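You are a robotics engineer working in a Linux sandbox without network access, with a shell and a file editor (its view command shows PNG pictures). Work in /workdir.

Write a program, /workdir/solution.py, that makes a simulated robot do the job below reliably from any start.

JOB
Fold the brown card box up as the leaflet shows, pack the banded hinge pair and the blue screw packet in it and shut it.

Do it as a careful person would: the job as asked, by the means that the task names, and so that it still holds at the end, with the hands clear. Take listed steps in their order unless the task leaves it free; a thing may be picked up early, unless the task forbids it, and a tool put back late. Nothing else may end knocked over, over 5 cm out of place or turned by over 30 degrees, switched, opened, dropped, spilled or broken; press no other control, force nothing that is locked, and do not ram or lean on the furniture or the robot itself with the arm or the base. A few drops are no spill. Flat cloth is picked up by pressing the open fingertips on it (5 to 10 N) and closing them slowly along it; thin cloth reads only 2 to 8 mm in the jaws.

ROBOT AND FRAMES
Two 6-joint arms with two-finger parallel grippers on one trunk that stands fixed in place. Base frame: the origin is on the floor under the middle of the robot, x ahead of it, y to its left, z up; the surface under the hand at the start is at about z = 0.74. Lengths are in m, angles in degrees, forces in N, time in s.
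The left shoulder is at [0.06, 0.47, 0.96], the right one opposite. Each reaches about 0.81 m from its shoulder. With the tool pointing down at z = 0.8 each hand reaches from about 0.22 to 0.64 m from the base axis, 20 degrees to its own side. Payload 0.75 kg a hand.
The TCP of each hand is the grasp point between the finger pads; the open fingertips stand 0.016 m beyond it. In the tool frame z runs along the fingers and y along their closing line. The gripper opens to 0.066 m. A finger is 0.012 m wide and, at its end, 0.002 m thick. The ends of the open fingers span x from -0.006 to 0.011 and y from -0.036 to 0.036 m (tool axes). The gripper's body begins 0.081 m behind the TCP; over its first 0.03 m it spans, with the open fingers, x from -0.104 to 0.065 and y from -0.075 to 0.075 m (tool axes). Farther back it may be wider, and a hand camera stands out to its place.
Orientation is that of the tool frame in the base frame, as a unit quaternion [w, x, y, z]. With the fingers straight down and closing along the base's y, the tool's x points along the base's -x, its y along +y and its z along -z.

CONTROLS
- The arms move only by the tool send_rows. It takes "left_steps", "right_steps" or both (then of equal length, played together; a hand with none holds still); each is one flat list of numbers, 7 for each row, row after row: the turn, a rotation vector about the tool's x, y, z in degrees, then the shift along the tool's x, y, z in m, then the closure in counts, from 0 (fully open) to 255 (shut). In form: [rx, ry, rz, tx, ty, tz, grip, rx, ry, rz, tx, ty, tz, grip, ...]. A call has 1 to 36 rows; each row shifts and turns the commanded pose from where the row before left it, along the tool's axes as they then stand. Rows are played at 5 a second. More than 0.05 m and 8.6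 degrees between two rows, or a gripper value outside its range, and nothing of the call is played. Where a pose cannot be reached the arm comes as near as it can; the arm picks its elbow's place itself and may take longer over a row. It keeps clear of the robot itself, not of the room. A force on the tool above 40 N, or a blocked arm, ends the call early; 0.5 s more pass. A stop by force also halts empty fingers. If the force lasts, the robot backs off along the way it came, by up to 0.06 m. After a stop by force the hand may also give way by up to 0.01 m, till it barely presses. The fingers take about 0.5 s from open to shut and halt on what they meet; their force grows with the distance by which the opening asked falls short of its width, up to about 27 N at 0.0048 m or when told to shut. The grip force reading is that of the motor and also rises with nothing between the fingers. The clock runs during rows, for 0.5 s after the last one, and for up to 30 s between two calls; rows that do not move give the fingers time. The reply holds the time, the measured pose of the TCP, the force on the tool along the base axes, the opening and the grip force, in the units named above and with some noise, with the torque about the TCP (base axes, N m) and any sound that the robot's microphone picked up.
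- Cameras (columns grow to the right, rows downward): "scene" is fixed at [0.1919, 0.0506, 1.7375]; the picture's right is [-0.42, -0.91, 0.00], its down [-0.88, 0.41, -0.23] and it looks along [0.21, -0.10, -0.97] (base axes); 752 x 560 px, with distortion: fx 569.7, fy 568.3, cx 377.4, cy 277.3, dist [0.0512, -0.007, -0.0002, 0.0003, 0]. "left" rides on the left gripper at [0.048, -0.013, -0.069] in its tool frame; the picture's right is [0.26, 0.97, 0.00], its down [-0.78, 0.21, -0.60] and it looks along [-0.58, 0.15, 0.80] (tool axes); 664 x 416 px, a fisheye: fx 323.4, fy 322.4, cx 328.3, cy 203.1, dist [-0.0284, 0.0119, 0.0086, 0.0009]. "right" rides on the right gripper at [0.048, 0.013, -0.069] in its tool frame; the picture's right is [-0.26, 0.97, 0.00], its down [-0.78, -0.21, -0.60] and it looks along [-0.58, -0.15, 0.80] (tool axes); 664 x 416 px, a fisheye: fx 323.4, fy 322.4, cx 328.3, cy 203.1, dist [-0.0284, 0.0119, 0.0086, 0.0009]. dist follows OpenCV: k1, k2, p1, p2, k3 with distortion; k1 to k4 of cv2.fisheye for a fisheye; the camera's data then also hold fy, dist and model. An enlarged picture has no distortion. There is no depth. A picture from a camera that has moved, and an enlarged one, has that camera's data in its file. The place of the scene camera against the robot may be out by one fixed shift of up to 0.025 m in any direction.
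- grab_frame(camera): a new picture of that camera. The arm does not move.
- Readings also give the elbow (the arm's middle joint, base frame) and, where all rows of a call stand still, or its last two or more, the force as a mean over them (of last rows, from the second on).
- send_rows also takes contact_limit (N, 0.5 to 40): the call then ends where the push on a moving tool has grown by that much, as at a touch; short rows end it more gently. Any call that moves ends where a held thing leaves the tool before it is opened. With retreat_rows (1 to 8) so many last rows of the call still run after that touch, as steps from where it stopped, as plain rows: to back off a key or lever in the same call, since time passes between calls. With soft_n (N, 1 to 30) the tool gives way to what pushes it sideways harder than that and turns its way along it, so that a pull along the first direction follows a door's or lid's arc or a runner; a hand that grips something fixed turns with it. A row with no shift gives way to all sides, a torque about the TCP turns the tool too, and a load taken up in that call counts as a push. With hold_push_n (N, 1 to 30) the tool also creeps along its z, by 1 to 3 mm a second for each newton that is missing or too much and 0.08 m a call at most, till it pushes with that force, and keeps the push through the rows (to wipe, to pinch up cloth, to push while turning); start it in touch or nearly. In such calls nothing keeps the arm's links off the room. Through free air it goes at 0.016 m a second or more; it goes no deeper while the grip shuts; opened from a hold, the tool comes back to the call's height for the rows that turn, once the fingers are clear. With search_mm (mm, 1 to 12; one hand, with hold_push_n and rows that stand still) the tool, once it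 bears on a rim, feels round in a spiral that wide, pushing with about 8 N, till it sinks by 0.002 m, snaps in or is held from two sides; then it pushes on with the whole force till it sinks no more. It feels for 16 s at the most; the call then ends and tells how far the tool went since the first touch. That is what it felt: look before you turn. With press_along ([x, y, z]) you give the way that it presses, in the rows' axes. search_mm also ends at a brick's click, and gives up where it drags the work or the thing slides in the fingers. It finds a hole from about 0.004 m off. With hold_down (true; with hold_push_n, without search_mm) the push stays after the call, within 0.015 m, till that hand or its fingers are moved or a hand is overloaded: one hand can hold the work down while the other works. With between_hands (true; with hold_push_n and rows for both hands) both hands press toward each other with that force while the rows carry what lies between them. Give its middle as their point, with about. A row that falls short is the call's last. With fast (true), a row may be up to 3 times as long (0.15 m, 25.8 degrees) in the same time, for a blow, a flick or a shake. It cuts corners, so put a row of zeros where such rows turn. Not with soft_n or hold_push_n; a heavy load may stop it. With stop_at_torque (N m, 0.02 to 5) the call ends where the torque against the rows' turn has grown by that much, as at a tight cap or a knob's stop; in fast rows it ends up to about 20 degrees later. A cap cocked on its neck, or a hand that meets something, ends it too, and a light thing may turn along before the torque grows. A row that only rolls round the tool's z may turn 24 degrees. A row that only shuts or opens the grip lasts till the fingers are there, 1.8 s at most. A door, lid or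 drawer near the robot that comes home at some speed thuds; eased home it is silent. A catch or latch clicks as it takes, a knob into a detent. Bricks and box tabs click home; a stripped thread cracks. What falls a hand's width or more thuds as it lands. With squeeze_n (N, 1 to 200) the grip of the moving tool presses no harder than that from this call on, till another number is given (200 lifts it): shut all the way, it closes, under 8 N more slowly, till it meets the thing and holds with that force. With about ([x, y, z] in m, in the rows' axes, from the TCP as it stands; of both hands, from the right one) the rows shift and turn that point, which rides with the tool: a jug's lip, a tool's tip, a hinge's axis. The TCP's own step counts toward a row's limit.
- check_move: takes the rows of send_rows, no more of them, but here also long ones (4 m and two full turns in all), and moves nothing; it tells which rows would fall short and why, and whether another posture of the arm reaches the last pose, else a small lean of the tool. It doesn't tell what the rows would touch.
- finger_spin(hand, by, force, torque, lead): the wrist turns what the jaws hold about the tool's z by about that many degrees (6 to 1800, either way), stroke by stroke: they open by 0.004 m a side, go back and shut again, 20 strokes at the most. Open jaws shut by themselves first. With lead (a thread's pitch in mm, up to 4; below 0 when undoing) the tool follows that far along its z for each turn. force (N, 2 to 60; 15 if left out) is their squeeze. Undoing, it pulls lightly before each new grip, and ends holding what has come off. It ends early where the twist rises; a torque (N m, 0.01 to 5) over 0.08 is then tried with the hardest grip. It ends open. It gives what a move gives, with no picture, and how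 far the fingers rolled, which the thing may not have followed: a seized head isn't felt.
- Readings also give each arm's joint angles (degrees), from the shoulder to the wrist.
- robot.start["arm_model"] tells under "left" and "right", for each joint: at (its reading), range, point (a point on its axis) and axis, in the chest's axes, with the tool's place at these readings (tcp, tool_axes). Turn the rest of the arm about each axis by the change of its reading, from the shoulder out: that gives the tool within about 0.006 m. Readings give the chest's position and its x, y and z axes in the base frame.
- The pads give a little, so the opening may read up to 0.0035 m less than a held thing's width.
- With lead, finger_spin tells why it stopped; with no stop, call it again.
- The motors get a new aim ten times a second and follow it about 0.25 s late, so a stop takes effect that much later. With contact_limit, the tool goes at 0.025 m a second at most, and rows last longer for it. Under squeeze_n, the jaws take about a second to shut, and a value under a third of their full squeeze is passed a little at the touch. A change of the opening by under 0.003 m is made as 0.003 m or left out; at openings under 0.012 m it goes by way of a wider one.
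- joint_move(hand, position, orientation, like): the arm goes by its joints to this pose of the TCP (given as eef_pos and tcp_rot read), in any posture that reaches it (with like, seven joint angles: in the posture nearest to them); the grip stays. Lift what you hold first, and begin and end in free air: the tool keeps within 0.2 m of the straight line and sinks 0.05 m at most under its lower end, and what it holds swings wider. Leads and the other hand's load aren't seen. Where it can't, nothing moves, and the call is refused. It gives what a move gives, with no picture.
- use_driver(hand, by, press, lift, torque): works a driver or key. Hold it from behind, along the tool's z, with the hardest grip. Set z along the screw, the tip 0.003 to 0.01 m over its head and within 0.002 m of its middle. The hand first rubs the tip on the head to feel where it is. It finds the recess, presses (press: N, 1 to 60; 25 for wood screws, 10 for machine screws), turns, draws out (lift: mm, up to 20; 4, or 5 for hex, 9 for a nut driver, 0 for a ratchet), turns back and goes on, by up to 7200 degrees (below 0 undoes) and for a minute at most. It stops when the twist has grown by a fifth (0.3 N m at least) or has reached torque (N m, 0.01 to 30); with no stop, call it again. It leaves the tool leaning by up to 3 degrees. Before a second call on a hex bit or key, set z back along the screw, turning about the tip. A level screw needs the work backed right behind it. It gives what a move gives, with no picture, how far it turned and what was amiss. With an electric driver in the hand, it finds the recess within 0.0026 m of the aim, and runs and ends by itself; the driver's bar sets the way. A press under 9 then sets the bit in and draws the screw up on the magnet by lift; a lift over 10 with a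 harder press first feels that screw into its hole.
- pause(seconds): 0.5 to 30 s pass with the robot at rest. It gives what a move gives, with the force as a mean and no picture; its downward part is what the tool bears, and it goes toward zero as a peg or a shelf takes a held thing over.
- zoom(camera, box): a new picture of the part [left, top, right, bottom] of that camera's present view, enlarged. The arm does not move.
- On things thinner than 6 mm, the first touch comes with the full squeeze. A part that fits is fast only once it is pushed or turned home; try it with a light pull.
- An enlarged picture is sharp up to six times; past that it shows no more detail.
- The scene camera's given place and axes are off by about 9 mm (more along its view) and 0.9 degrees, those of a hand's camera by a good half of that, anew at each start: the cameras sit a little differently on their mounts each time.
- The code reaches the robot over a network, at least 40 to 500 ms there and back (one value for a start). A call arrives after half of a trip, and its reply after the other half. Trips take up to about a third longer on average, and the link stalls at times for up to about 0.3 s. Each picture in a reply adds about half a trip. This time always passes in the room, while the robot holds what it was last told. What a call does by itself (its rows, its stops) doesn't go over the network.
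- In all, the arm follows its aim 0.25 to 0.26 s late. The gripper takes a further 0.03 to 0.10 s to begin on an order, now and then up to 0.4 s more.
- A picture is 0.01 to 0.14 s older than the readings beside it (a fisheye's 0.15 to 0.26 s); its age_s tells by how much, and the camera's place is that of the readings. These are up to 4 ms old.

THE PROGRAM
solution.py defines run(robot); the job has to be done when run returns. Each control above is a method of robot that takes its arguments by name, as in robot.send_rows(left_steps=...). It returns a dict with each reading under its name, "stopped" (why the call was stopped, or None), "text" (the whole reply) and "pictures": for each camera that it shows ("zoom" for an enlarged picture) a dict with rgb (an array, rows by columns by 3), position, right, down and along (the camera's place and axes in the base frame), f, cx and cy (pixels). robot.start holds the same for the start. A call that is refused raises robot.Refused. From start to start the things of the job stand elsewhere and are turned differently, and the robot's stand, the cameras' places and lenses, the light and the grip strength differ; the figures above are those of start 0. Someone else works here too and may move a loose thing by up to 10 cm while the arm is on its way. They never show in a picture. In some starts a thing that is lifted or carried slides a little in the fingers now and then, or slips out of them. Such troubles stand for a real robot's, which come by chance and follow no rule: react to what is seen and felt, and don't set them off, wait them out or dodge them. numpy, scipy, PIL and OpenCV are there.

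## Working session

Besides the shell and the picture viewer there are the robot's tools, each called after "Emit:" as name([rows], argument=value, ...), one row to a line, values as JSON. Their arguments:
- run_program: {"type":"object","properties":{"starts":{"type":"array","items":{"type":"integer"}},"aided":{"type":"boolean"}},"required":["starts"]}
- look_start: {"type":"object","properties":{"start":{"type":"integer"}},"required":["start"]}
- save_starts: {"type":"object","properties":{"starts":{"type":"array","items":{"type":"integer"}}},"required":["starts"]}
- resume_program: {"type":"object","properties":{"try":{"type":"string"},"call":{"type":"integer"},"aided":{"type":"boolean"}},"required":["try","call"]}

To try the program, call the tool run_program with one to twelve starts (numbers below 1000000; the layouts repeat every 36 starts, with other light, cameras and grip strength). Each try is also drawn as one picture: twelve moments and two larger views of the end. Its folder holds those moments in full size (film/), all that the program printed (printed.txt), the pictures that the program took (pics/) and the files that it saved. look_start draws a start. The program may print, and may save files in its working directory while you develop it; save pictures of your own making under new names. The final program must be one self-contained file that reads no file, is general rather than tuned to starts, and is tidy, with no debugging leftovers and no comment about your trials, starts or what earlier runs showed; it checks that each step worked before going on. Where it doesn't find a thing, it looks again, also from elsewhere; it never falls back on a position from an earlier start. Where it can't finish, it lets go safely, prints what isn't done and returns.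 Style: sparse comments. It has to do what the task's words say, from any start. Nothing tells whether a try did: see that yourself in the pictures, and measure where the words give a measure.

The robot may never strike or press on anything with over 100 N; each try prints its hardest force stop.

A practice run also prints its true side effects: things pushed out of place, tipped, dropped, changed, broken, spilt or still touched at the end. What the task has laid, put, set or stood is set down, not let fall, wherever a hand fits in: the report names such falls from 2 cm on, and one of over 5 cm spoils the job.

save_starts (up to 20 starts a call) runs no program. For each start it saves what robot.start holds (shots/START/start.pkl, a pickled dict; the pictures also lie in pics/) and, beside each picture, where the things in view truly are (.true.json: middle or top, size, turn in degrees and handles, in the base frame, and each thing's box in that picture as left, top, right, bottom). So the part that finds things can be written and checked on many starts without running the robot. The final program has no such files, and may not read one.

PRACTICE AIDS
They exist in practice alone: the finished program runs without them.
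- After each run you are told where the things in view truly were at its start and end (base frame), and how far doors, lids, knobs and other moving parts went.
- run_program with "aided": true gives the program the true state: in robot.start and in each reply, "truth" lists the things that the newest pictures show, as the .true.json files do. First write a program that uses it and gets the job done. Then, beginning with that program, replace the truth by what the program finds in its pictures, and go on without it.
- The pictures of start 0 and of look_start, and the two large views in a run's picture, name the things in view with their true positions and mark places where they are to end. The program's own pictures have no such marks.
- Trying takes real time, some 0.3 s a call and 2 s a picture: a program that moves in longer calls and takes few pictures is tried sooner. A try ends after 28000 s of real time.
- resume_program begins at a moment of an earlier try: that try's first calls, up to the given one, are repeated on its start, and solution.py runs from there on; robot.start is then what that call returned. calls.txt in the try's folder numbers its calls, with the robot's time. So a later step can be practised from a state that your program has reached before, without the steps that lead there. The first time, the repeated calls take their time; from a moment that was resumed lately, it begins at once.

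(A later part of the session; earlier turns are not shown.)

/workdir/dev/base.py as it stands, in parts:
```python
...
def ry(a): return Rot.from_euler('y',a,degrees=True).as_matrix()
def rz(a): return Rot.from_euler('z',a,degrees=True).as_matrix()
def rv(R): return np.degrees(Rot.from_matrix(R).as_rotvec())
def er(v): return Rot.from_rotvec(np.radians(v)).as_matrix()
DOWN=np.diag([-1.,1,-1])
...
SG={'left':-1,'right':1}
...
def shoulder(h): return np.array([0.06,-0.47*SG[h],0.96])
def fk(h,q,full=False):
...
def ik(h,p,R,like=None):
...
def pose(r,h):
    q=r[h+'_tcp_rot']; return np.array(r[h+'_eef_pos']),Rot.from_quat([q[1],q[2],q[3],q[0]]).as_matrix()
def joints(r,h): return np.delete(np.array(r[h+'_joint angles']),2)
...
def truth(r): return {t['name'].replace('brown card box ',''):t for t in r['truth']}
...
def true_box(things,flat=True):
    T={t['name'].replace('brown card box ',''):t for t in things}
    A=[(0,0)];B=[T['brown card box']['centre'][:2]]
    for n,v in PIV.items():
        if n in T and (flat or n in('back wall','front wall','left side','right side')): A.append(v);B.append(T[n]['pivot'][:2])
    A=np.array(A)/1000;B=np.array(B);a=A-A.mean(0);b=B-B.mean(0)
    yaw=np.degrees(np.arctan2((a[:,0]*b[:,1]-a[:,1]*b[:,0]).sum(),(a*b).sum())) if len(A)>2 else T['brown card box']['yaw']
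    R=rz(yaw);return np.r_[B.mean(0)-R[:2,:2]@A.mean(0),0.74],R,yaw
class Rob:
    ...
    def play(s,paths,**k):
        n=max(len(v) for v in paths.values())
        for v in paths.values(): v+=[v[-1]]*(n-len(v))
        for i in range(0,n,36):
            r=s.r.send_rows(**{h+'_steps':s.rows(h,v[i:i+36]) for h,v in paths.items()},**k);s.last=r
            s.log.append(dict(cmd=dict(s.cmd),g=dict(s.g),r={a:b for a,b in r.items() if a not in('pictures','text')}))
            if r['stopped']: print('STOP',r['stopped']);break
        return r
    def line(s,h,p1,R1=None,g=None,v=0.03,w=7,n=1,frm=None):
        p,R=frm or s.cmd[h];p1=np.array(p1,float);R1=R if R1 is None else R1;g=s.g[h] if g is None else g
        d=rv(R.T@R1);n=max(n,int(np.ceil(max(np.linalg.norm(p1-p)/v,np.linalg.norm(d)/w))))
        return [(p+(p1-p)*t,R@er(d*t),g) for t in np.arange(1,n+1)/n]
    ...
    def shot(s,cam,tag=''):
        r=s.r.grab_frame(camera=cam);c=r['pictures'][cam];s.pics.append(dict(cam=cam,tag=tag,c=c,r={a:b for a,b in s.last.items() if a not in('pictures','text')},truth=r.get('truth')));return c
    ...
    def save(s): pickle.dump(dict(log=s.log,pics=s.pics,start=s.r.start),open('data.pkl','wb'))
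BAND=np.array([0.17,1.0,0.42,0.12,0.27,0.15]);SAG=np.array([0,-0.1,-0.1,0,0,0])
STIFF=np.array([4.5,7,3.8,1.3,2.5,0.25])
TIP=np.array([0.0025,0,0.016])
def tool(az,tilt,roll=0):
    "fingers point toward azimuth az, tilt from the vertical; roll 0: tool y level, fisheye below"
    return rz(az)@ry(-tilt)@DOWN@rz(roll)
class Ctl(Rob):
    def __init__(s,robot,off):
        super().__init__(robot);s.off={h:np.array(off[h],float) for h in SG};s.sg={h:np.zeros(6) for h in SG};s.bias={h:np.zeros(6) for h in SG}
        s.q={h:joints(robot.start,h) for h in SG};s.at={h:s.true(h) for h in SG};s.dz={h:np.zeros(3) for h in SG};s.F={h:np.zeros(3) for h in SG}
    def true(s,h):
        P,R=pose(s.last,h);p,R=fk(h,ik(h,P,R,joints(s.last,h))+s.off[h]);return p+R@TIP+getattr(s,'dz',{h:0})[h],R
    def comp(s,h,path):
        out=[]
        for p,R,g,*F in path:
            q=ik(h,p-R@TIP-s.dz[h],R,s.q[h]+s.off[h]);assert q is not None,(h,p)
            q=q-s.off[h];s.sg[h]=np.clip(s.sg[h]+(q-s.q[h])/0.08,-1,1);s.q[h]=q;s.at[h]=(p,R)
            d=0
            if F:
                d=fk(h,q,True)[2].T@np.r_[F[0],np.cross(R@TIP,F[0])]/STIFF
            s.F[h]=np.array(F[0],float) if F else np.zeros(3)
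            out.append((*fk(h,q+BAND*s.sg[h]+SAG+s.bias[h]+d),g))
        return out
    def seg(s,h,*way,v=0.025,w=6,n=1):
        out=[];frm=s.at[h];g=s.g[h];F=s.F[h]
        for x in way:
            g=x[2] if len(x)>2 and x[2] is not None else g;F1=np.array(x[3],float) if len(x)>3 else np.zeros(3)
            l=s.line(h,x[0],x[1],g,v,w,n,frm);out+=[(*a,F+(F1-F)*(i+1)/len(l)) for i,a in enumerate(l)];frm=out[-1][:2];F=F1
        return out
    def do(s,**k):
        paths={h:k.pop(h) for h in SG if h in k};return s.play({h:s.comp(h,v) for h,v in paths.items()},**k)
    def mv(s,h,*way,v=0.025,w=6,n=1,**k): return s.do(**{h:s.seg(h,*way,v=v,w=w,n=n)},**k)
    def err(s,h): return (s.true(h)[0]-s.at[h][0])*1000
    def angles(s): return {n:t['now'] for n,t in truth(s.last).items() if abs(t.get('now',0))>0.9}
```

Emit:
run_program(starts=[25,3,14], aided=true)

```text
start 25: the program ran to its end; ended at 183 s after 81 calls; force stops 0; side effects: none; picture: runs/011_start25/film.png
truly, at the start (base frame, m): brown card box middle [0.354, 0.162, 0.741], turned 1.0 degrees; banded hinge pair middle [0.326, -0.119, 0.749], turned -51.0 degrees; brown card box inside top [0.354, 0.164, 0.743], turned 1.0 degrees; blue screw packet middle [0.49, -0.056, 0.751], turned 145.0 degrees; steel rod middle [0.337, -0.268, 0.809], turned -90.0 degrees; brown card box back wall middle [0.352, 0.259, 0.741], turned to -0.0 degrees (shut 90.0, open 0.0); brown card box inner wall middle [0.358, 0.009, 0.741], turned to -0.0 degrees (shut 90.0, open 0.0); brown card box right back ear middle [0.463, 0.261, 0.741], turned to 0.0 degrees (shut 90.0, open 0.0); brown card box right side middle [0.466, 0.164, 0.741], turned to -0.0 degrees (shut 90.0, open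 0.0); brown card box wall top middle [0.357, 0.037, 0.741], turned to -0.0 degrees (shut 90.0, open 0.0); lugged wing middle [0.405, -0.304, 0.805], turned 90.0 degrees; brown card box front wall middle [0.356, 0.065, 0.741], turned to -0.0 degrees (shut 90.0, open 0.0); brown card box lid middle [0.35, 0.35, 0.741], turned to -0.0 degrees (shut 90.0, open 0.0); brass finial middle [0.274, -0.268, 0.769], turned -90.0 degrees; brown card box right lid wing middle [0.451, 0.355, 0.741], turned to 0.0 degrees (shut 90.0, open 0.0); brown card box left front ear middle [0.245, 0.062, 0.741], turned to -0.0 degrees (shut 90.0, open 0.0)
truly, at the end (base frame, m): brown card box middle [0.354, 0.162, 0.741], turned 1.0 degrees; banded hinge pair middle [0.326, -0.119, 0.749], turned -51.0 degrees; brown card box inside top [0.354, 0.164, 0.743], turned 1.0 degrees; blue screw packet middle [0.49, -0.056, 0.751], turned 145.0 degrees; brown card box right front ear middle [0.468, 0.067, 0.741], turned to -0.0 degrees (shut 90.0, open 0.0); brown card box right side middle [0.466, 0.164, 0.741], turned to -0.0 degrees (shut 90.0, open 0.0); black coil spring middle [0.337, -0.328, 0.791], turned -90.0 degrees; steel rod middle [0.337, -0.268, 0.809], turned -90.0 degrees; lugged wing middle [0.405, -0.304, 0.805], turned 90.0 degrees; brown card box front wall middle [0.356, 0.065, 0.741], turned to -0.0 degrees (shut 90.0, open 0.0); brass tension collar middle [0.274, -0.328, 0.755], turned -90.0 degrees; leaflet middle [0.687, 0.115, 0.873], turned -90.0 degrees; brass finial middle [0.274, -0.268, 0.769], turned -90.0 degrees; brown card box wall top middle [0.357, 0.037, 0.741], turned to -0.0 degrees (shut 90.0, open 0.0); brown card box right back ear middle [0.463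, 0.261, 0.741], turned to 0.0 degrees (shut 90.0, open 0.0); brown card box inner wall middle [0.358, 0.009, 0.741], turned to -0.0 degrees (shut 90.0, open 0.0)
truly, parts that move: brown card box back wall turns from 90 (shut) to 0 (open) degrees: -0 at the start, -0 to -0 on the way, -0 at the end; brown card box inner wall turns from 90 (shut) to 0 (open) degrees: -0 at the start, -0 to -0 on the way, -0 at the end; brown card box right back ear turns from 90 (shut) to 0 (open) degrees: 0 at the start, 0 to 0 on the way, 0 at the end; brown card box right side turns from 90 (shut) to 0 (open) degrees: -0 at the start, -0 to -0 on the way, -0 at the end; brown card box wall top turns from 90 (shut) to 0 (open) degrees: -0 at the start, -0 to -0 on the way, -0 at the end; brown card box front wall turns from 90 (shut) to 0 (open) degrees: -0 at the start, -0 to -0 on the way, -0 at the end; brown card box lid turns from 90 (shut) to 0 (open) degrees: -0 at the start, -0 to -0 on the way, -0 at the end; brown card box right lid wing turns from 90 (shut) to 0 (open) degrees: 0 at the start, 0 to 0 on the way, 0 at the end

start 3: the program ran to its end; ended at 184 s after 81 calls; force stops 0; side effects: none; picture: runs/011_start3/film.png
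truly, at the start (base frame, m): brown card box middle [0.46, 0.097, 0.741], turned -1.0 degrees; banded hinge pair middle [0.392, -0.164, 0.749], turned -118.0 degrees; brown card box inside top [0.46, 0.099, 0.743], turned -1.0 degrees; blue screw packet middle [0.638, -0.119, 0.751], turned -139.0 degrees; steel rod middle [0.437, -0.318, 0.809], turned -90.0 degrees; brass finial middle [0.374, -0.318, 0.769], turned -90.0 degrees; brown card box inner wall middle [0.458, -0.056, 0.741], turned to -0.0 degrees (shut 90.0, open 0.0); lugged wing middle [0.505, -0.354, 0.805], turned 90.0 degrees; brown card box wall top middle [0.458, -0.028, 0.741], turned to -0.0 degrees (shut 90.0, open 0.0); black coil spring middle [0.437, -0.378, 0.791], turned -90.0 degrees; brown card box left front ear middle [0.347, 0.001, 0.741], turned to -0.0 degrees (shut 90.0, open 0.0); parts board middle [0.439, -0.348, 0.765], turned -90.0 degrees; brown card box front wall middle [0.459, 0.001, 0.741], turned to -0.0 degrees (shut 90.0, open 0.0); brass tension collar middle [0.374, -0.378, 0.755], turned -90.0 degrees; brown card box left side middle [0.348, 0.098, 0.741], turned to -0.0 degrees (shut 90.0, open 0.0); brown card box right front ear middle [0.57, -0.001, 0.741], turned to -0.0 degrees (shut 90.0, open 0.0)
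truly, at the end (base frame, m): brown card box middle [0.46, 0.097, 0.741], turned -1.0 degrees; banded hinge pair middle [0.392, -0.164, 0.749], turned -118.0 degrees; brown card box inside top [0.46, 0.099, 0.743], turned -1.0 degrees; blue screw packet middle [0.638, -0.119, 0.751], turned -139.0 degrees; brown card box back wall middle [0.46, 0.194, 0.741], turned to -0.0 degrees (shut 90.0, open 0.0); brown card box right side middle [0.571, 0.096, 0.741], turned to -0.0 degrees (shut 90.0, open 0.0); brown card box front wall middle [0.459, 0.001, 0.741], turned to -0.0 degrees (shut 90.0, open 0.0); brown card box right back ear middle [0.572, 0.193, 0.741], turned to 0.0 degrees (shut 90.0, open 0.0); steel rod middle [0.437, -0.318, 0.809], turned -90.0 degrees; brown card box left side middle [0.348, 0.098, 0.741], turned to -0.0 degrees (shut 90.0, open 0.0); brass finial middle [0.374, -0.318, 0.769], turned -90.0 degrees; brown card box wall top middle [0.458, -0.028, 0.741], turned to -0.0 degrees (shut 90.0, open 0.0); black coil spring middle [0.437, -0.378, 0.791], turned -90.0 degrees; brown card box right front ear middle [0.57, -0.001, 0.741], turned to -0.0 degrees (shut 90.0, open 0.0); brass tension collar middle [0.374, -0.378, 0.755], turned -90.0 degrees; brown card box left back ear middle [0.349, 0.195, 0.741], turned to 0.0 degrees (shut 90.0, open 0.0)
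truly, parts that move: brown card box inner wall turns from 90 (shut) to 0 (open) degrees: -0 at the start, -0 to -0 on the way, -0 at the end; brown card box wall top turns from 90 (shut) to 0 (open) degrees: -0 at the start, -0 to -0 on the way, -0 at the end; brown card box left front ear turns from 90 (shut) to 0 (open) degrees: -0 at the start, -0 to -0 on the way, -0 at the end; brown card box front wall turns from 90 (shut) to 0 (open) degrees: -0 at the start, -0 to -0 on the way, -0 at the end; brown card box left side turns from 90 (shut) to 0 (open) degrees: -0 at the start, -0 to -0 on the way, -0 at the end; brown card box right front ear turns from 90 (shut) to 0 (open) degrees: -0 at the start, -0 to -0 on the way, -0 at the end; brown card box left lid wing turns from 90 (shut) to 0 (open) degrees: 0 at the start, 0 to 0 on the way, 0 at the end; brown card box left back ear turns from 90 (shut) to 0 (open) degrees: 0 at the start, 0 to 0 on the way, 0 at the end

start 14: the program ran to its end; ended at 195 s after 81 calls; force stops 0; side effects: none; picture: runs/011_start14/film.png
truly, at the start (base frame, m): brown card box middle [0.339, 0.077, 0.741], turned -22.0 degrees; banded hinge pair middle [0.419, -0.179, 0.749], turned 103.0 degrees; brown card box inside top [0.34, 0.079, 0.743], turned -22.0 degrees; blue screw packet middle [0.572, -0.223, 0.751], turned 31.0 degrees; steel rod middle [0.387, -0.822, 0.809], turned -90.0 degrees; black coil spring middle [0.387, -0.762, 0.791], turned -90.0 degrees; lugged wing middle [0.455, -0.786, 0.805], turned -90.0 degrees; brown card box back wall middle [0.375, 0.167, 0.741], turned to -0.0 degrees (shut 90.0, open 0.0); parts board middle [0.389, -0.792, 0.765], turned -90.0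 degrees; brown card box left side middle [0.235, 0.119, 0.741], turned to -0.0 degrees (shut 90.0, open 0.0); brown card box left back ear middle [0.271, 0.208, 0.741], turned to 0.0 degrees (shut 90.0, open 0.0); twin barrel middle [0.324, -0.57, 0.78], turned -90.0 degrees; brown card box right side middle [0.443, 0.036, 0.741], turned to -0.0 degrees (shut 90.0, open 0.0); brown card box right back ear middle [0.478, 0.125, 0.741], turned to 0.0 degrees (shut 90.0, open 0.0); brown card box front wall middle [0.303, -0.013, 0.741], turned to -0.0 degrees (shut 90.0, open 0.0); brown card box lid middle [0.409, 0.252, 0.741], turned to -0.0 degrees (shut 90.0, open 0.0)
truly, at the end (base frame, m): brown card box middle [0.339, 0.077, 0.741], turned -22.0 degrees; banded hinge pair middle [0.419, -0.179, 0.749], turned 103.0 degrees; brown card box inside top [0.34, 0.079, 0.743], turned -22.0 degrees; blue screw packet middle [0.572, -0.223, 0.751], turned 31.0 degrees; brown card box right back ear middle [0.478, 0.125, 0.741], turned to 0.0 degrees (shut 90.0, open 0.0); steel rod middle [0.387, -0.318, 0.809], turned -90.0 degrees; brown card box right side middle [0.443, 0.036, 0.741], turned to -0.0 degrees (shut 90.0, open 0.0); black coil spring middle [0.387, -0.378, 0.791], turned -90.0 degrees; brass finial middle [0.324, -0.318, 0.769], turned -90.0 degrees; brown card box right lid wing middle [0.504, 0.217, 0.741], turned to 0.0 degrees (shut 90.0, open 0.0); brass tension collar middle [0.324, -0.378, 0.755], turned -90.0 degrees; brown card box back wall middle [0.375, 0.167, 0.741], turned to -0.0 degrees (shut 90.0, open 0.0); lugged wing middle [0.455, -0.354, 0.805], turned 90.0 degrees; parts board middle [0.389, -0.348, 0.765], turned -90.0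 degrees; brown card box lid middle [0.409, 0.252, 0.741], turned to -0.0 degrees (shut 90.0, open 0.0); brown card box right front ear middle [0.406, -0.055, 0.741], turned to -0.0 degrees (shut 90.0, open 0.0)
truly, parts that move: brown card box back wall turns from 90 (shut) to 0 (open) degrees: -0 at the start, -0 to -0 on the way, -0 at the end; brown card box left side turns from 90 (shut) to 0 (open) degrees: -0 at the start, -0 to -0 on the way, -0 at the end; brown card box left back ear turns from 90 (shut) to 0 (open) degrees: 0 at the start, 0 to 0 on the way, 0 at the end; brown card box right side turns from 90 (shut) to 0 (open) degrees: -0 at the start, -0 to -0 on the way, -0 at the end; brown card box right back ear turns from 90 (shut) to 0 (open) degrees: 0 at the start, 0 to 0 on the way, 0 at the end; brown card box front wall turns from 90 (shut) to 0 (open) degrees: -0 at the start, -0 to -0 on the way, -0 at the end; brown card box lid turns from 90 (shut) to 0 (open) degrees: -0 at the start, -0 to -0 on the way, -0 at the end; brown card box right lid wing turns from 90 (shut) to 0 (open) degrees: 0 at the start, 0 to 0 on the way, 0 at the end
```

```bash
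cd /workdir; cat > dev/t10.py <<'E'
import sys;sys.path.insert(0,'/workdir/dev')
from base import *
np.set_printoptions(precision=3)
def feats(h,q):
    p,R,J,E,W=fk(h,q,True);S=shoulder(h);o=[S,S,E,W,W,W]
    def tq(P,k): return np.array([J[3:,j]@np.cross(P-o[j],[0,0,-1.]) if j<k else 0 for j in range(6)])
    return np.array([tq(E,2),tq(W,3),tq(W+R[:,2]*0.085-R[:,0]*0.008,6)])
for st in (25,3,14):
  D=pickle.load(open(f'runs/011_start{st}/servo.pkl','rb'))
  for h in SG:
    d=[x for x in D if x[0]==h];e=np.array([x[1]-x[3] for x in d]);s=np.array([x[2] for x in d]);G=np.array([np.array([.8,.55,.75])@feats(h,x[1])*9.81 for x in d])
    print(st,h)
    for j in range(6):
        A=np.c_[np.ones(len(d)),s[:,j],G[:,j],np.abs(G[:,j])*s[:,j]];c=np.linalg.lstsq(A,e[:,j],rcond=1e-4)[0]
        print('  j',j,c,'res',(e[:,j]-A@c).std().round(3),'G',G[:,j].min().round(2),G[:,j].max().round(2))
E
python dev/t10.py
```

```text
25 left
  j 0 [0.127 0.156 0.    0.   ] res 0.227 G 0.0 0.0
  j 1 [ 0.368  0.613 -0.101  0.088] res 0.143 G 3.22 8.84
  j 2 [ 1.128  1.393 -0.369 -0.257] res 0.228 G 3.6 4.07
  j 3 [-0.1    0.154  1.09  -0.254] res 0.352 G -0.31 0.04
  j 4 [-0.062  0.231  0.401 -0.352] res 0.236 G 0.03 0.23
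  j 5 [ 0.261  0.154 -1.045 -2.762] res 0.36 G -0.01 0.01
25 right
  j 0 [0.368 0.165 0.    0.   ] res 0.233 G 0.0 0.0
  j 1 [ 0.55   0.406 -0.126  0.095] res 0.164 G 2.75 8.56
  j 2 [-2.431  0.054  0.62   0.075] res 0.276 G 3.73 4.1
  j 3 [-0.649  0.243  1.35  -0.425] res 0.396 G -0.24 0.06
  j 4 [-0.307  0.19   0.445  0.132] res 0.211 G 0.06 0.32
  j 5 [  0.468   0.259  -5.137 -17.333] res 0.364 G -0.01 0.01
3 left
  j 0 [0.331 0.098 0.    0.   ] res 0.275 G 0.0 0.0
  j 1 [-0.019  0.571 -0.056  0.081] res 0.149 G 3.22 8.84
  j 2 [ 0.594  1.913 -0.251 -0.389] res 0.22 G 3.6 4.07
  j 3 [-0.619  0.185  1.062 -0.515] res 0.301 G -0.31 0.04
  j 4 [-0.111  0.154  0.603 -0.416] res 0.233 G 0.03 0.23
  j 5 [ 0.582  0.14  14.312 14.861] res 0.422 G -0.01 0.01
3 right
  j 0 [0.246 0.164 0.    0.   ] res 0.231 G 0.0 0.0
  j 1 [ 0.694  0.411 -0.157  0.088] res 0.154 G 2.75 8.56
  j 2 [-4.266 -0.638  1.133  0.29 ] res 0.243 G 3.73 4.1
  j 3 [-0.224  0.07   1.763  0.659] res 0.362 G -0.24 0.06
  j 4 [-0.308  0.245 -0.512  0.014] res 0.227 G 0.06 0.32
  j 5 [  0.229   0.327   0.53  -31.864] res 0.351 G -0.01 0.01
14 left
  j 0 [0.304 0.103 0.    0.   ] res 0.302 G 0.0 0.0
  j 1 [ 0.109  0.326 -0.056  0.105] res 0.157 G 3.22 8.84
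  j 2 [-0.03   1.361 -0.077 -0.241] res 0.242 G 3.6 4.07
  j 3 [-0.495  0.203  1.454 -0.525] res 0.364 G -0.31 0.04
  j 4 [-0.035  0.206  0.785 -0.678] res 0.227 G 0.03 0.23
  j 5 [ 0.65   0.125 14.621 14.219] res 0.47 G -0.01 0.01
14 right
  j 0 [-0.316  0.136  0.     0.   ] res 0.143 G 0.0 0.0
  j 1 [ 0.533  0.42  -0.241  0.103] res 0.134 G 2.75 8.56
  j 2 [ 0.889 -0.122 -0.301  0.152] res 0.215 G 3.73 4.1
  j 3 [ 1.098  0.122 -0.053  0.268] res 0.219 G -0.24 0.06
  j 4 [-0.075  0.215 -0.209 -0.151] res 0.24 G 0.06 0.32
  j 5 [-0.625  0.148 -3.796  7.68 ] res 0.339 G -0.01 0.01
```

```bash
cd /workdir; cat > dev/t10.py <<'E'
import sys;sys.path.insert(0,'/workdir/dev')
from base import *
from scipy.optimize import least_squares
np.set_printoptions(precision=3)
def feats(h,q):
    p,R,J,E,W=fk(h,q,True);S=shoulder(h);o=[S,S,E,W,W,W]
    def tq(P,k): return np.array([J[3:,j]@np.cross(P-o[j],[0,0,-1.]) if j<k else 0 for j in range(6)])
    return np.array([tq(E,2),tq(W,3),tq(W+R[:,2]*0.085-R[:,0]*0.008,6)])
for st in (25,3,14):
  D=pickle.load(open(f'runs/011_start{st}/servo.pkl','rb'));S0=pickle.load(open(f'shots/{st}/start.pkl','rb'))
  for h in SG:
    P0,R0=pose(S0,h)
    d=[x for x in D if x[0]==h];s=np.array([x[2] for x in d]);G=np.array([np.array([.8,.55,.75])@feats(h,x[1])*9.81 for x in d]);C=[fk(h,x[1]) for x in d]
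    def res(x):
        Q=er(x[3:6]);r=[]
        for (p,R),y,sg,g in zip(C,d,s,G):
            e=ik(h,P0+x[:3]/1000+Q@(p-P0),Q@R,y[1])-y[3];m=x[6:12]*sg+x[12:18]*g+x[18:24]*np.abs(g)*sg
            r+=list(e-m)
        return np.r_[r,x[12:]*.3]
    S=least_squares(res,np.zeros(24));x=S.x
    print(st,h,'P0',P0,'dp',x[:3],'rot',x[3:6],'down',rv(DOWN@R0.T));print('   band',x[6:12],'sag',x[12:18],'lb',x[18:],'res',S.fun[:len(d)*6].reshape(-1,6).std(0))
E
python dev/t10.py
```

```text
25 left P0 [0.406 0.22  0.984] dp [-0.042 -0.013  6.403] rot [-0.592 -0.725 -0.054] down [-0.344 -0.573  0.   ]
   band [0.156 0.646 1.431 0.117 0.252 0.116] sag [-0.    -0.164 -0.083 -0.229 -0.139 -0.325] lb [ 0.     0.081 -0.269  0.152 -0.372 -0.036] res [0.134 0.157 0.232 0.189 0.23  0.249]
25 right P0 [ 0.343 -0.085  0.971] dp [ 0.974  0.674 10.44 ] rot [ 1.072 -0.538 -0.13 ] down [ 0.688 -0.344 -0.115]
   band [ 0.147  0.399 -0.131  0.174  0.172  0.138] sag [-0.    -0.167 -0.101 -0.528  0.176 -0.009] lb [-0.     0.099  0.126 -0.061  0.196  0.012] res [0.131 0.146 0.234 0.15  0.193 0.184]
3 left P0 [0.272 0.1   1.058] dp [-0.969  1.536  6.796] rot [-0.952 -0.429 -0.034] down [-0.688 -0.344  0.115]
   band [0.098 0.616 1.833 0.15  0.199 0.155] sag [ 0.    -0.178 -0.063 -0.172 -0.531 -0.292] lb [ 0.     0.07  -0.369 -0.139 -0.498  0.069] res [0.126 0.152 0.218 0.154 0.199 0.261]
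3 right P0 [ 0.382 -0.167  0.966] dp [1.471 0.482 9.683] rot [ 0.774 -0.779 -0.078] down [ 0.458 -0.573 -0.115]
   band [ 0.15   0.405 -0.699  0.035  0.236  0.172] sag [ 0.    -0.17  -0.121 -0.108 -0.213 -0.02 ] lb [ 0.     0.091  0.307  0.712  0.016 -0.175] res [0.156 0.136 0.224 0.167 0.215 0.238]
14 left P0 [0.332 0.125 0.985] dp [-0.254  0.163  7.933] rot [-0.998 -0.675 -0.124] down [-0.688 -0.458  0.   ]
   band [0.103 0.375 1.346 0.166 0.229 0.131] sag [ 0.    -0.174 -0.082 -0.256  0.004 -0.345] lb [ 0.     0.094 -0.238 -0.073 -0.632  0.06 ] res [0.152 0.158 0.238 0.19  0.195 0.269]
14 right P0 [ 0.303 -0.738  0.988] dp [ 0.607 -0.751  7.012] rot [-0.736 -0.618  0.012] down [-1.375 -1.49   0.229]
   band [ 0.144  0.419 -0.066  0.141  0.206  0.195] sag [-0.    -0.177 -0.111 -0.2   -0.056 -0.108] lb [-0.     0.101  0.138  0.084 -0.151 -0.021] res [0.138 0.109 0.205 0.175 0.224 0.265]
```

```bash
cd /workdir; cat > dev/t10.py <<'E'
import sys;sys.path.insert(0,'/workdir/dev')
from base import *
from scipy.optimize import least_squares
np.set_printoptions(precision=3)
def feats(h,q):
    p,R,J,E,W=fk(h,q,True);S=shoulder(h);o=[S,S,E,W,W,W]
    def tq(P,k): return np.array([J[3:,j]@np.cross(P-o[j],[0,0,-1.]) if j<k else 0 for j in range(6)])
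    return np.array([tq(E,2),tq(W,3),tq(W+R[:,2]*0.085-R[:,0]*0.008,6)])
SETS=[]
for st in (25,3,14):
  D=pickle.load(open(f'runs/011_start{st}/servo.pkl','rb'));S0=pickle.load(open(f'shots/{st}/start.pkl','rb'))
  for h in SG:
    P0,R0=pose(S0,h);q0=ik(h,P0,R0,joints(S0,h));d=[x for x in D if x[0]==h]
    SETS.append((st,h,P0,R0,q0,feats(h,q0),d,[feats(h,x[1]) for x in d],[fk(h,x[1]) for x in d]))
def res(x,pr=0):
    out=[];m=np.array([x[18],.55,x[19]])*9.81
    for st,h,P0,R0,q0,F0,d,F,C in SETS:
        p1,R1=fk(h,q0+x[6:12]*(m@F0)+x[20:26]*(m@F0));Q=R1@R0.T;r=[]
        for (p,R),y,f in zip(C,d,F):
            g=m@f;e=ik(h,p1+Q@(p-P0),Q@R,y[1])-y[3];r.append(e-x[:6]*y[2]-x[6:12]*g-x[12:18]*np.abs(g)*y[2])
        r=np.array(r);out+=list(r.ravel())
        if pr:
            s=np.array([y[2] for y in d]);print(st,h,'mean',r.mean(0),'band',(r*s).mean(0),'std',r.std(0),'down',rv(R1@DOWN.T))
    return np.r_[out,x[6:18]*.5,(x[18:20]-[.8,.75])*.5,x[20:]*np.array([1,1,1,1,1,1])*3]
x=least_squares(res,np.r_[np.zeros(18),.8,.75,np.zeros(6)]).x;print(x[:6],x[6:12],x[12:18],x[18:20],x[20:]);res(x,1)
E
python dev/t10.py
```

```text
[0.129 0.352 1.217 0.12  0.154 0.139] [ 0.    -0.09  -0.026  0.008 -0.207 -0.574] [-0.     0.053 -0.089  0.04   0.055  0.169] [0.561 2.395] [ 0.     0.017  0.017  0.28   0.139 -0.002]
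25 left mean [ 0.007 -0.041 -0.115 -0.005  0.089  0.08 ] band [ 0.026  0.131 -0.031 -0.005  0.035 -0.04 ] std [0.135 0.208 0.239 0.194 0.242 0.244] down [-0.303 -0.271  0.005]
25 right mean [ 0.028 -0.037  0.142 -0.049 -0.069 -0.095] band [ 0.012 -0.03  -0.07   0.02   0.019 -0.004] std [0.141 0.152 0.282 0.171 0.219 0.208] down [ 0.294 -0.322  0.108]
3 left mean [ 0.054 -0.001 -0.168 -0.048  0.12   0.102] band [-0.037  0.036 -0.006 -0.011 -0.043  0.002] std [0.134 0.16  0.228 0.156 0.214 0.267] down [-0.249 -0.139 -0.117]
3 right mean [ 0.036 -0.043  0.262  0.049 -0.242 -0.118] band [ 0.015 -0.067  0.066 -0.027  0.036  0.029] std [0.158 0.167 0.267 0.185 0.23  0.258] down [ 0.318 -0.205  0.108]
14 left mean [ 0.063  0.031 -0.142 -0.104  0.194  0.254] band [-0.033 -0.072  0.     0.01  -0.027 -0.036] std [0.162 0.184 0.245 0.192 0.217 0.278] down [-0.194 -0.18   0.008]
14 right mean [ 0.131  0.085  0.014  0.07  -0.123  0.091] band [ 0.018  0.003  0.04   0.012 -0.02   0.048] std [0.15  0.115 0.217 0.177 0.233 0.268] down [ 0.687  0.908 -0.22 ]
```

```bash
cd /workdir; cat > dev/t10.py <<'E'
import sys;sys.path.insert(0,'/workdir/dev')
from base import *
from scipy.optimize import least_squares
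np.set_printoptions(precision=3)
def lever(h,q):
    p,R,J,E,W=fk(h,q,True);S=shoulder(h);u=rz(SG[h]*q[0])[:,0]
    return np.array([(E-S)@u,(W-E)@u,(p-W)@u])
SETS=[]
for st in (25,3,14):
  D=pickle.load(open(f'runs/011_start{st}/servo.pkl','rb'));S0=pickle.load(open(f'shots/{st}/start.pkl','rb'))
  for h in SG:
    P0,R0=pose(S0,h);q0=ik(h,P0,R0,joints(S0,h));d=[x for x in D if x[0]==h]
    SETS.append((st,h,P0,R0,q0,lever(h,q0),d,[lever(h,x[1]) for x in d],[fk(h,x[1]) for x in d]))
def model(x,l,s):
    g2=l[0]+x[10]*l[1]+x[11]*l[2];g3=l[1]+x[12]*l[2]
    return np.array([x[0],x[1]+x[6]*g2,x[2],x[3],x[4],x[5]])*s+[0,x[7]*g2,x[8]*g3,0,x[9]*l[2],0]
def res(x,pr=0):
    out=[]
    for k,(st,h,P0,R0,q0,l0,d,F,C) in enumerate(SETS):
        p1,R1=fk(h,q0+model(x,l0,np.array([0,x[13],x[14],0,x[15],0])));Q=R1@R0.T;r=[];c=[]
        for (p,R),y,f in zip(C,d,F):
            e=ik(h,p1+Q@(p-P0),Q@R,y[1])-y[3];r.append(e-model(x,f,y[2]));c.append((fk(h,y[3]+r[-1])[0]-fk(h,y[3])[0])*1000)
        r=np.array(r);out+=list(r.ravel())
        if pr:
            s=np.array([y[2] for y in d]);print(st,h,'mean',r.mean(0),'cart',np.mean(c,0),np.std(c,0),'down',rv(R1@DOWN.T))
            if k==0: print(np.corrcoef(r.T).round(2));print(r[:24].round(2))
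    return np.r_[out,(x[10:13]-[.6,.2,.3])*1]
x=least_squares(res,np.r_[np.zeros(10),.6,.2,.3,0,0,0]+.01).x;print(x);res(x,1)
E
python dev/t10.py
```

```text
[ 0.129  0.332  0.433  0.135  0.176  0.14   1.812 -3.068 -1.116 -1.073  0.893  0.281  0.253  0.225  0.338  0.353]
25 left mean [ 0.005 -0.037 -0.112 -0.042  0.118  0.093] cart [0.177 0.001 0.768] [0.682 0.76  0.953] down [-0.301 -0.32  -0.001]
[[ 1.    0.01 -0.17 -0.57  0.05  0.74]
 [ 0.01  1.   -0.7  -0.1   0.45  0.13]
 [-0.17 -0.7   1.    0.23 -0.73 -0.3 ]
 [-0.57 -0.1   0.23  1.   -0.09 -0.71]
 [ 0.05  0.45 -0.73 -0.09  1.    0.12]
 [ 0.74  0.13 -0.3  -0.71  0.12  1.  ]]
[[-0.18 -0.28  0.18  0.3  -0.03 -0.44]
 [-0.05 -0.25 -0.02 -0.06  0.21  0.21]
 [-0.14  0.14 -0.16 -0.15  0.1  -0.25]
 [-0.28  0.19 -0.27  0.12  0.2  -0.23]
 [-0.31 -0.29  0.44  0.29 -0.14 -0.49]
 [-0.05 -0.12  0.1   0.17 -0.02 -0.29]
 [-0.05 -0.1  -0.07  0.17  0.33 -0.26]
 [-0.16 -0.3   0.14 -0.08 -0.04 -0.26]
 [-0.14  0.38 -0.2   0.17  0.11 -0.31]
 [-0.21  0.15 -0.21  0.34  0.38 -0.07]
 [ 0.1   0.18 -0.07 -0.08  0.22  0.13]
 [-0.08  0.22 -0.09  0.07  0.03  0.16]
 [-0.   -0.17 -0.04  0.26  0.1   0.04]
 [-0.04  0.16 -0.19  0.24  0.26 -0.16]
 [-0.1  -0.2   0.1   0.16  0.04 -0.03]
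 [ 0.04  0.03  0.19  0.2  -0.24  0.04]
 [-0.06  0.04 -0.06  0.02  0.07  0.16]
 [-0.1   0.16 -0.26  0.19  0.27 -0.03]
 [-0.03 -0.    0.13  0.03 -0.15 -0.16]
 [-0.08 -0.05  0.01  0.34  0.03 -0.22]
 [-0.11 -0.26  0.15  0.3  -0.08 -0.12]
 [-0.04  0.07 -0.17 -0.31  0.37 -0.23]
 [-0.05 -0.24  0.09 -0.01 -0.02 -0.07]
 [-0.13 -0.22  0.05  0.12 -0.01 -0.2 ]]
25 right mean [ 0.022 -0.046  0.15  -0.071 -0.07  -0.096] cart [-0.403 -0.287 -0.399] [0.819 0.561 1.092] down [ 0.31  -0.39   0.113]
3 left mean [ 0.038 -0.014 -0.169 -0.071  0.148  0.104] cart [ 0.206 -0.145  0.887] [0.646 0.754 0.684] down [-0.269 -0.205 -0.114]
3 right mean [ 0.035 -0.039  0.269  0.018 -0.239 -0.112] cart [-0.509 -0.034 -0.953] [0.667 0.524 1.052] down [ 0.32  -0.259  0.115]
14 left mean [ 0.061  0.03  -0.151 -0.135  0.223  0.263] cart [-0.074  0.033  0.303] [0.741 0.765 1.07 ] down [-0.203 -0.242  0.001]
14 right mean [ 0.109  0.099  0.01   0.047 -0.111  0.091] cart [-0.072  0.791 -0.611] [0.566 0.679 0.815] down [ 0.692  0.864 -0.231]
```

```bash
cd /workdir; cat >> dev/t10.py <<'E'
print()
for k,(st,h,P0,R0,q0,l0,d,F,C) in enumerate(SETS):
    T=np.array([fk(h,y[3],True)[2].T@y[4] for y in d]);s=np.array([y[2] for y in d])
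    print(st,h,'tau band',(T*s).mean(0),'mean',T.mean(0),'res',(T-(T*s).mean(0)*s).std(0))
E
python dev/t10.py | tail -7; cat runs/010_start25/printed.txt
```

```text
25 left tau band [-0.089 -0.346 -1.079 -0.04   0.024 -0.008] mean [-0.016  0.214 -0.009 -0.031 -0.131  0.   ] res [0.261 0.629 0.571 0.147 0.719 0.028]
25 right tau band [-0.082 -0.278 -0.774 -0.03   0.015 -0.003] mean [-0.03   0.105 -0.085 -0.008 -0.098  0.003] res [0.205 0.468 0.456 0.109 0.54  0.024]
3 left tau band [-0.072 -0.284 -1.029 -0.052  0.07  -0.01 ] mean [-0.015  0.243  0.098 -0.043 -0.061  0.001] res [0.248 0.532 0.584 0.127 0.691 0.024]
3 right tau band [-0.046 -0.258 -1.049 -0.017  0.01  -0.01 ] mean [ 0.008  0.1   -0.045 -0.011 -0.065 -0.005] res [0.181 0.608 0.481 0.12  0.646 0.023]
14 left tau band [-0.097 -0.301 -1.015 -0.044  0.014  0.002] mean [ 0.017  0.114 -0.028 -0.029 -0.116 -0.006] res [0.242 0.594 0.538 0.134 0.671 0.024]
14 right tau band [-0.026 -0.333 -1.039  0.007  0.027 -0.006] mean [-0.02   0.094 -0.076 -0.007 -0.072 -0.001] res [0.183 0.6   0.443 0.101 0.637 0.024]
first [ 2.5 -3.   8.4] [-0.31 -0.86  0.12] [-0.18  0.62  0.68  0.16 -0.48 -0.37]
a up   [  0.7   1.2 -13.3] [0.83 0.93 0.14] [ 0.02 -2.04  0.84  0.24  0.   -0.03]
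a down [-2.7 -1.7  3.7] [ 0.02 -0.05  0.16] [-0.28  0.62 -0.52 -0.04 -0.08 -0.37]
b up   [ -1.7   1.9 -14.1] [0.82 1.1  0.05] [ 0.02 -1.74  0.14  0.24  0.2  -0.03]
b down [-2.7 -3.2  3.6] [ 0.02 -0.21  0.16] [-0.48  0.62 -0.32 -0.04  0.02 -0.57]
tiny up   [ -0.8   1.4 -13.5] [ 0.73  1.17 -0.01] [ 0.12 -1.94  0.44  0.04  0.    0.17]
tiny down [-0.9 -2.3  3.1] [-0.24  0.03  0.03] [-0.18  0.22  0.18 -0.14 -0.38 -0.17]
jerky up   [ -1.1   1.1 -14. ] [0.44 1.34 0.27] [ 0.12 -1.94  0.44 -0.26  0.1   0.17]
jerky down [-3.1 -1.6  3.7] [-0.38  0.19  0.21] [-0.18  0.72 -0.62 -0.34 -0.08 -0.17]
press [ 1.  -2.1 24.1] [-0.19 -0.37  1.01] [-0.08  2.71 -0.23 -0.1  -1.99 -1.21]
[-17.4, 10.8, 25.9]
pressed up   [ -0.2   1.4 -13.3] [ 0.65  1.09 -0.  ] [ 0.12 -1.84  0.44  0.04  0.1   0.17]
pressed down [-2.4 -2.2  3.3] [-0.15  0.12  0.1 ] [-0.28  0.52 -0.42 -0.24 -0.08 -0.17]
again up   [ -0.7   2.9 -14.1] [0.74 1.18 0.07] [ 0.22 -1.84  0.24  0.04  0.1   0.27]
again down [-1.5 -2.3  3.3] [-0.32 -0.05  0.04] [-0.18  0.52 -0.22 -0.24 -0.08 -0.17]
pause [-0.2 -2.4  3.1] [-0.32 -0.05  0.04] [-0.18  0.32  0.18 -0.24 -0.18 -0.17]
paused up   [ -0.1   1.7 -14.4] [ 0.65  1.09 -0.  ] [ 0.12 -2.04  0.54  0.04  0.2   0.27]
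paused down [-3.1 -0.5  4.3] [-0.16  0.11  0.02] [-0.08  0.92 -0.82 -0.24 -0.08 -0.07]
jm [-4.6  2.  -4.8] [ 0.55  0.69 -0.15] [-0.08 -0.18 -0.82  0.16  0.02  0.03]
jm up   [ -2.3   4.3 -22.4] [1.32 1.75 0.07] [ 0.22 -2.74  0.14  0.24  0.4   0.17]
jm down [-5.9  2.  -5. ] [0.5  0.94 0.1 ] [-0.18  0.02 -1.12 -0.04  0.22 -0.17]
```

```bash
cd /workdir; python - <<'E'
s=open('dev/base.py').read()
i=s.index('BAND=np.array')
s=s[:i]+'''STIFF=np.array([4.5,7,3.8,1.3,2.5,0.25])
TIP=np.array([0.0025,0,0.016])
def droop(h,q,sg):
    p,R,J,E,W=fk(h,q,True);u=rz(SG[h]*q[0])[:,0];a,b,c=(E-shoulder(h))@u,(W-E)@u,(p-W)@u;g=a+.893*b+.281*c
    return np.array([.13,.33+1.81*g,.43,.135,.176,.14])*sg-[0,3.07*g,1.116*(b+.253*c),0,1.07*c,0]
def tool(az,tilt,roll=0):
    "fingers point toward azimuth az, tilt from the vertical; roll 0: tool y level, fisheye below"
    return rz(az)@ry(-tilt)@DOWN@rz(roll)
def grip(w): return float(np.clip(255*(1-w/0.066),0,255))
class Ctl(Rob):
    def __init__(s,robot,off,state=None):
        super().__init__(robot);s.off={h:np.array(off[h],float) for h in SG};s.sg={h:np.array([0,.225,.338,0,.353,0]) for h in SG};s.bias={h:np.zeros(6) for h in SG}
        s.q={h:ik(h,*pose(robot.start,h),joints(robot.start,h)) for h in SG};s.dz={h:np.zeros(3) for h in SG};s.at={h:s.true(h) for h in SG};s.F={h:np.zeros(3) for h in SG}
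        s.cmd={h:fk(h,s.q[h]+droop(h,s.q[h],s.sg[h])) for h in SG};s.n=0
        if state: s.__dict__.update(state)
    def state(s): return {k:pickle.loads(pickle.dumps(getattr(s,k))) for k in('sg','bias','q','dz','at','F','cmd','g','off')}
    def true(s,h):
        P,R=pose(s.last,h);p,R=fk(h,ik(h,P,R,joints(s.last,h))+s.off[h]);return p+R@TIP+s.dz[h],R
    def comp(s,h,path):
        out=[]
        for p,R,g,*F in path:
            q=ik(h,p-R@TIP-s.dz[h],R,s.q[h]+s.off[h]);assert q is not None,(h,p)
            q=q-s.off[h];s.sg[h]=np.clip(s.sg[h]+(q-s.q[h])/0.08,-1,1);s.q[h]=q;s.at[h]=(p,R)
            d=0
            if F:
                d=fk(h,q,True)[2].T@np.r_[F[0],np.cross(R@TIP,F[0])]/STIFF
            s.F[h]=np.array(F[0],float) if F else np.zeros(3)
            out.append((*fk(h,q+droop(h,q,s.sg[h])+s.bias[h]+d),g))
        return out
    def seg(s,h,*way,v=0.025,w=6,n=1):
        out=[];frm=s.at[h];g=s.g[h];F=s.F[h]
        for x in way:
            g=x[2] if len(x)>2 and x[2] is not None else g;F1=np.array(x[3],float) if len(x)>3 else np.zeros(3)
            l=s.line(h,x[0],x[1],g,v,w,n,frm);out+=[(*a,F+(F1-F)*(i+1)/len(l)) for i,a in enumerate(l)];frm=out[-1][:2];F=F1
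        return out
    def do(s,**k):
        paths={h:k.pop(h) for h in SG if h in k};return s.play({h:s.comp(h,v) for h,v in paths.items()},**k)
    def mv(s,h,*way,v=0.025,w=6,n=1,**k): return s.do(**{h:s.seg(h,*way,v=v,w=w,n=n)},**k)
    def err(s,h): return (s.true(h)[0]-s.at[h][0])*1000
    def angles(s): return {n:t['now'] for n,t in truth(s.last).items() if abs(t.get('now',0))>0.9}
    def rep(s,tag,*hs):
        T=truth(s.last).get('brown card box',{})
        print(tag,*[f"| {h[0]} e {s.err(h).round(1)} r {rv(s.true(h)[1]@s.at[h][1].T).round(1)} F {s.last[h+'_wrist_force']} w {s.last[h+'_grip_width']*1000:.1f}/{s.last[h+'_gripper_force']}" for h in hs],s.angles(),T.get('centre'),T.get('yaw'))
OFF25={'left':[-0.84,-0.38,0.43,2.25,0.49,4.42],'right':[-0.36,0.1,-0.75,1.01,1.49,2.87]}
'''
open('dev/base.py','w').write(s)
E
cat > solution.py <<'E'
import sys;sys.path.insert(0,'/workdir/dev')
from base import *
def run(robot):
    b=Ctl(robot,OFF25);h='left';bc,bR,yaw=true_box(robot.start['truth'])
    B=lambda x,y,z: bc+bR@[x/1000,y/1000,z/1000]
    b.do(left=b.seg('left',(np.array([.3,.5,1.0]),DOWN)),right=b.seg('right',(np.array([.3,-.3,1.0]),DOWN)));b.shot('scene')
    R0=bR@tool(-90,0);xi=74.5
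    def P(phi,w,z=3):
        R=bR@ry(-phi)@tool(-90,0);return B(xi,0,z)+R[:,1]*w/2000,R
    b.mv(h,P(-2,66,40));b.mv(h,P(-2,66,8),v=.008);b.rep('hover',h)
    b.mv(h,P(-2,66,3),v=.002);b.rep('touch',h);print(b.last['left_moment'])
    F=[0,0,-15]
    b.mv(h,(*P(-2,66),0,F),n=3);b.rep('press',h);print(b.last['left_moment'])
    b.mv(h,(*P(-2,62),255,F),n=3,squeeze_n=8);b.rep('close',h)
    for phi in (5,15,28,40):
        b.mv(h,(*P(phi,61),255,F),w=3);b.rep(f'roll {phi}',h)
    b.mv(h,(*P(40,61),0,F),n=3);b.rep('open',h)
    b.mv(h,(*P(40,61,40),0));b.rep('up',h)
    b.last=robot.pause(seconds=5);b.rep('later',h)
    b.save()
E
```

```text
(no output)
```

Emit:
run_program(starts=[25], aided=true)

```text
start 25: the program ran to its end; ended at 27 s after 14 calls; force stops 0; side effects: none; picture: runs/012_start25/film.png
truly, at the start (base frame, m): brown card box middle [0.354, 0.162, 0.741], turned 1.0 degrees; banded hinge pair middle [0.326, -0.119, 0.749], turned -51.0 degrees; brown card box inside top [0.354, 0.164, 0.743], turned 1.0 degrees; blue screw packet middle [0.49, -0.056, 0.751], turned 145.0 degrees; steel rod middle [0.337, -0.268, 0.809], turned -90.0 degrees; brown card box back wall middle [0.352, 0.259, 0.741], turned to -0.0 degrees (shut 90.0, open 0.0); brown card box inner wall middle [0.358, 0.009, 0.741], turned to -0.0 degrees (shut 90.0, open 0.0); brown card box right back ear middle [0.463, 0.261, 0.741], turned to 0.0 degrees (shut 90.0, open 0.0); brown card box right side middle [0.466, 0.164, 0.741], turned to -0.0 degrees (shut 90.0, open 0.0); brown card box wall top middle [0.357, 0.037, 0.741], turned to -0.0 degrees (shut 90.0, open 0.0); lugged wing middle [0.405, -0.304, 0.805], turned 90.0 degrees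; brown card box front wall middle [0.356, 0.065, 0.741], turned to -0.0 degrees (shut 90.0, open 0.0); brown card box lid middle [0.35, 0.35, 0.741], turned to -0.0 degrees (shut 90.0, open 0.0); brass finial middle [0.274, -0.268, 0.769], turned -90.0 degrees; brown card box right lid wing middle [0.451, 0.355, 0.741], turned to 0.0 degrees (shut 90.0, open 0.0); brown card box left front ear middle [0.245, 0.062, 0.741], turned to -0.0 degrees (shut 90.0, open 0.0)
truly, at the end (base frame, m): brown card box middle [0.347, 0.164, 0.741], turned 2.0 degrees; banded hinge pair middle [0.326, -0.119, 0.749], turned -51.0 degrees; brown card box inside top [0.347, 0.165, 0.743], turned 2.0 degrees; blue screw packet middle [0.49, -0.056, 0.751], turned 145.0 degrees; brown card box right side middle [0.458, 0.168, 0.742], turned to 0.5 degrees (shut 90.0, open 0.0); brown card box right front ear middle [0.462, 0.07, 0.742], turned to 0.6 degrees (shut 90.0, open 0.0); brown card box right back ear middle [0.455, 0.264, 0.742], turned to 0.3 degrees (shut 90.0, open 0.0); brown card box front wall middle [0.35, 0.067, 0.742], turned to 0.4 degrees (shut 90.0, open 0.0); brown card box back wall middle [0.343, 0.26, 0.741], turned to 0.0 degrees (shut 90.0, open 0.0); brown card box wall top middle [0.351, 0.039, 0.742], turned to -0.1 degrees (shut 90.0, open 0.0); brown card box inner wall middle [0.352, 0.011, 0.742], turned to -0.0 degrees (shut 90.0, open 0.0); brown card box right lid wing middle [0.441, 0.358, 0.742], turned to 0.1 degrees (shut 90.0, open 0.0); steel rod middle [0.337, -0.268, 0.809], turned -90.0 degrees; brown card box left side middle [0.235, 0.16, 0.742], turned to 0.0 degrees (shut 90.0, open 0.0); brown card box lid middle [0.34, 0.352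, 0.741], turned to -0.0 degrees (shut 90.0, open 0.0); black coil spring middle [0.337, -0.328, 0.791], turned -90.0 degrees
truly, parts that move: brown card box back wall turns from 90 (shut) to 0 (open) degrees: -0 at the start, -0 to 0.1 on the way, 0 at the end; brown card box inner wall turns from 90 (shut) to 0 (open) degrees: -0 at the start, -0 to -0 on the way, -0 at the end; brown card box right back ear turns from 90 (shut) to 0 (open) degrees: 0 at the start, 0 to 0.3 on the way, 0.3 at the end; brown card box right side turns from 90 (shut) to 0 (open) degrees: -0 at the start, -0 to 8.2 on the way, 0.5 at the end; brown card box wall top turns from 90 (shut) to 0 (open) degrees: -0 at the start, -0.1 to -0 on the way, -0.1 at the end; brown card box front wall turns from 90 (shut) to 0 (open) degrees: -0 at the start, -0 to 0.6 on the way, 0.4 at the end; brown card box lid turns from 90 (shut) to 0 (open) degrees: -0 at the start, -0.1 to -0 on the way, -0 at the end; brown card box right lid wing turns from 90 (shut) to 0 (open) degrees: 0 at the start, 0 to 0.1 on the way, 0.1 at the end
hover | l e [ 0.8 -1.   0.5] r [-0.2  0.   0.1] F [1.9, -1.0, 0.9] w 65.9/0.1 {} [0.354, 0.162, 0.741] 1.0
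touch | l e [ 0.2 -1.   0.8] r [-0.2 -0.1  0.1] F [0.2, -0.4, 2.3] w 65.9/0.0 {} [0.354, 0.162, 0.741] 1.0
[0.09, 0.14, -0.01]
press | l e [ 0.1 -1.1  0.5] r [-0.2 -0.1  0.1] F [6.2, -3.4, 18.6] w 65.6/0.1 {} [0.354, 0.162, 0.741] 1.0
[0.11, 0.76, 0.03]
close | l e [-0.5 -0.9  0.9] r [-0.2  0.   0. ] F [7.5, -5.8, 5.7] w 57.2/5.2 {} [0.354, 0.162, 0.741] 1.0
roll 5 | l e [-1.2 -0.   0.5] r [-0.1  0.2  0.4] F [6.5, -5.0, 6.9] w 55.6/5.1 {'right side': 8.2} [0.353, 0.162, 0.741] 2.0
roll 15 | l e [-4.1  0.3 -1.1] r [0.1 0.7 0.5] F [3.9, -3.8, 6.1] w 45.6/0.1 {} [0.352, 0.162, 0.741] 2.0
roll 28 | l e [-7.8  4.  -8.5] r [0.5 1.3 0.3] F [3.0, -3.5, -0.6] w 14.3/0.1 {} [0.359, 0.163, 0.741] 3.0
roll 40 | l e [ -9.    5.4 -13.3] r [0.7 2.  0.8] F [0.7, -0.4, 0.9] w 0.0/2.3 {} [0.359, 0.163, 0.741] 3.0
open | l e [1.9 5.5 2.5] r [ 0.4 -0.3  0.3] F [5.4, 2.1, 18.7] w 63.5/0.0 {} [0.351, 0.164, 0.741] 2.0
up | l e [-3.   1.9 -4.6] r [ 0.5  0.8 -0.1] F [1.1, -0.5, -3.6] w 65.9/0.0 {} [0.347, 0.164, 0.741] 2.0
later | l e [-2.6  1.2 -2.3] r [ 0.3  0.5 -0. ] F [1.7, -0.4, -2.3] w 65.9/0.1 {} [0.347, 0.164, 0.741] 2.0
```

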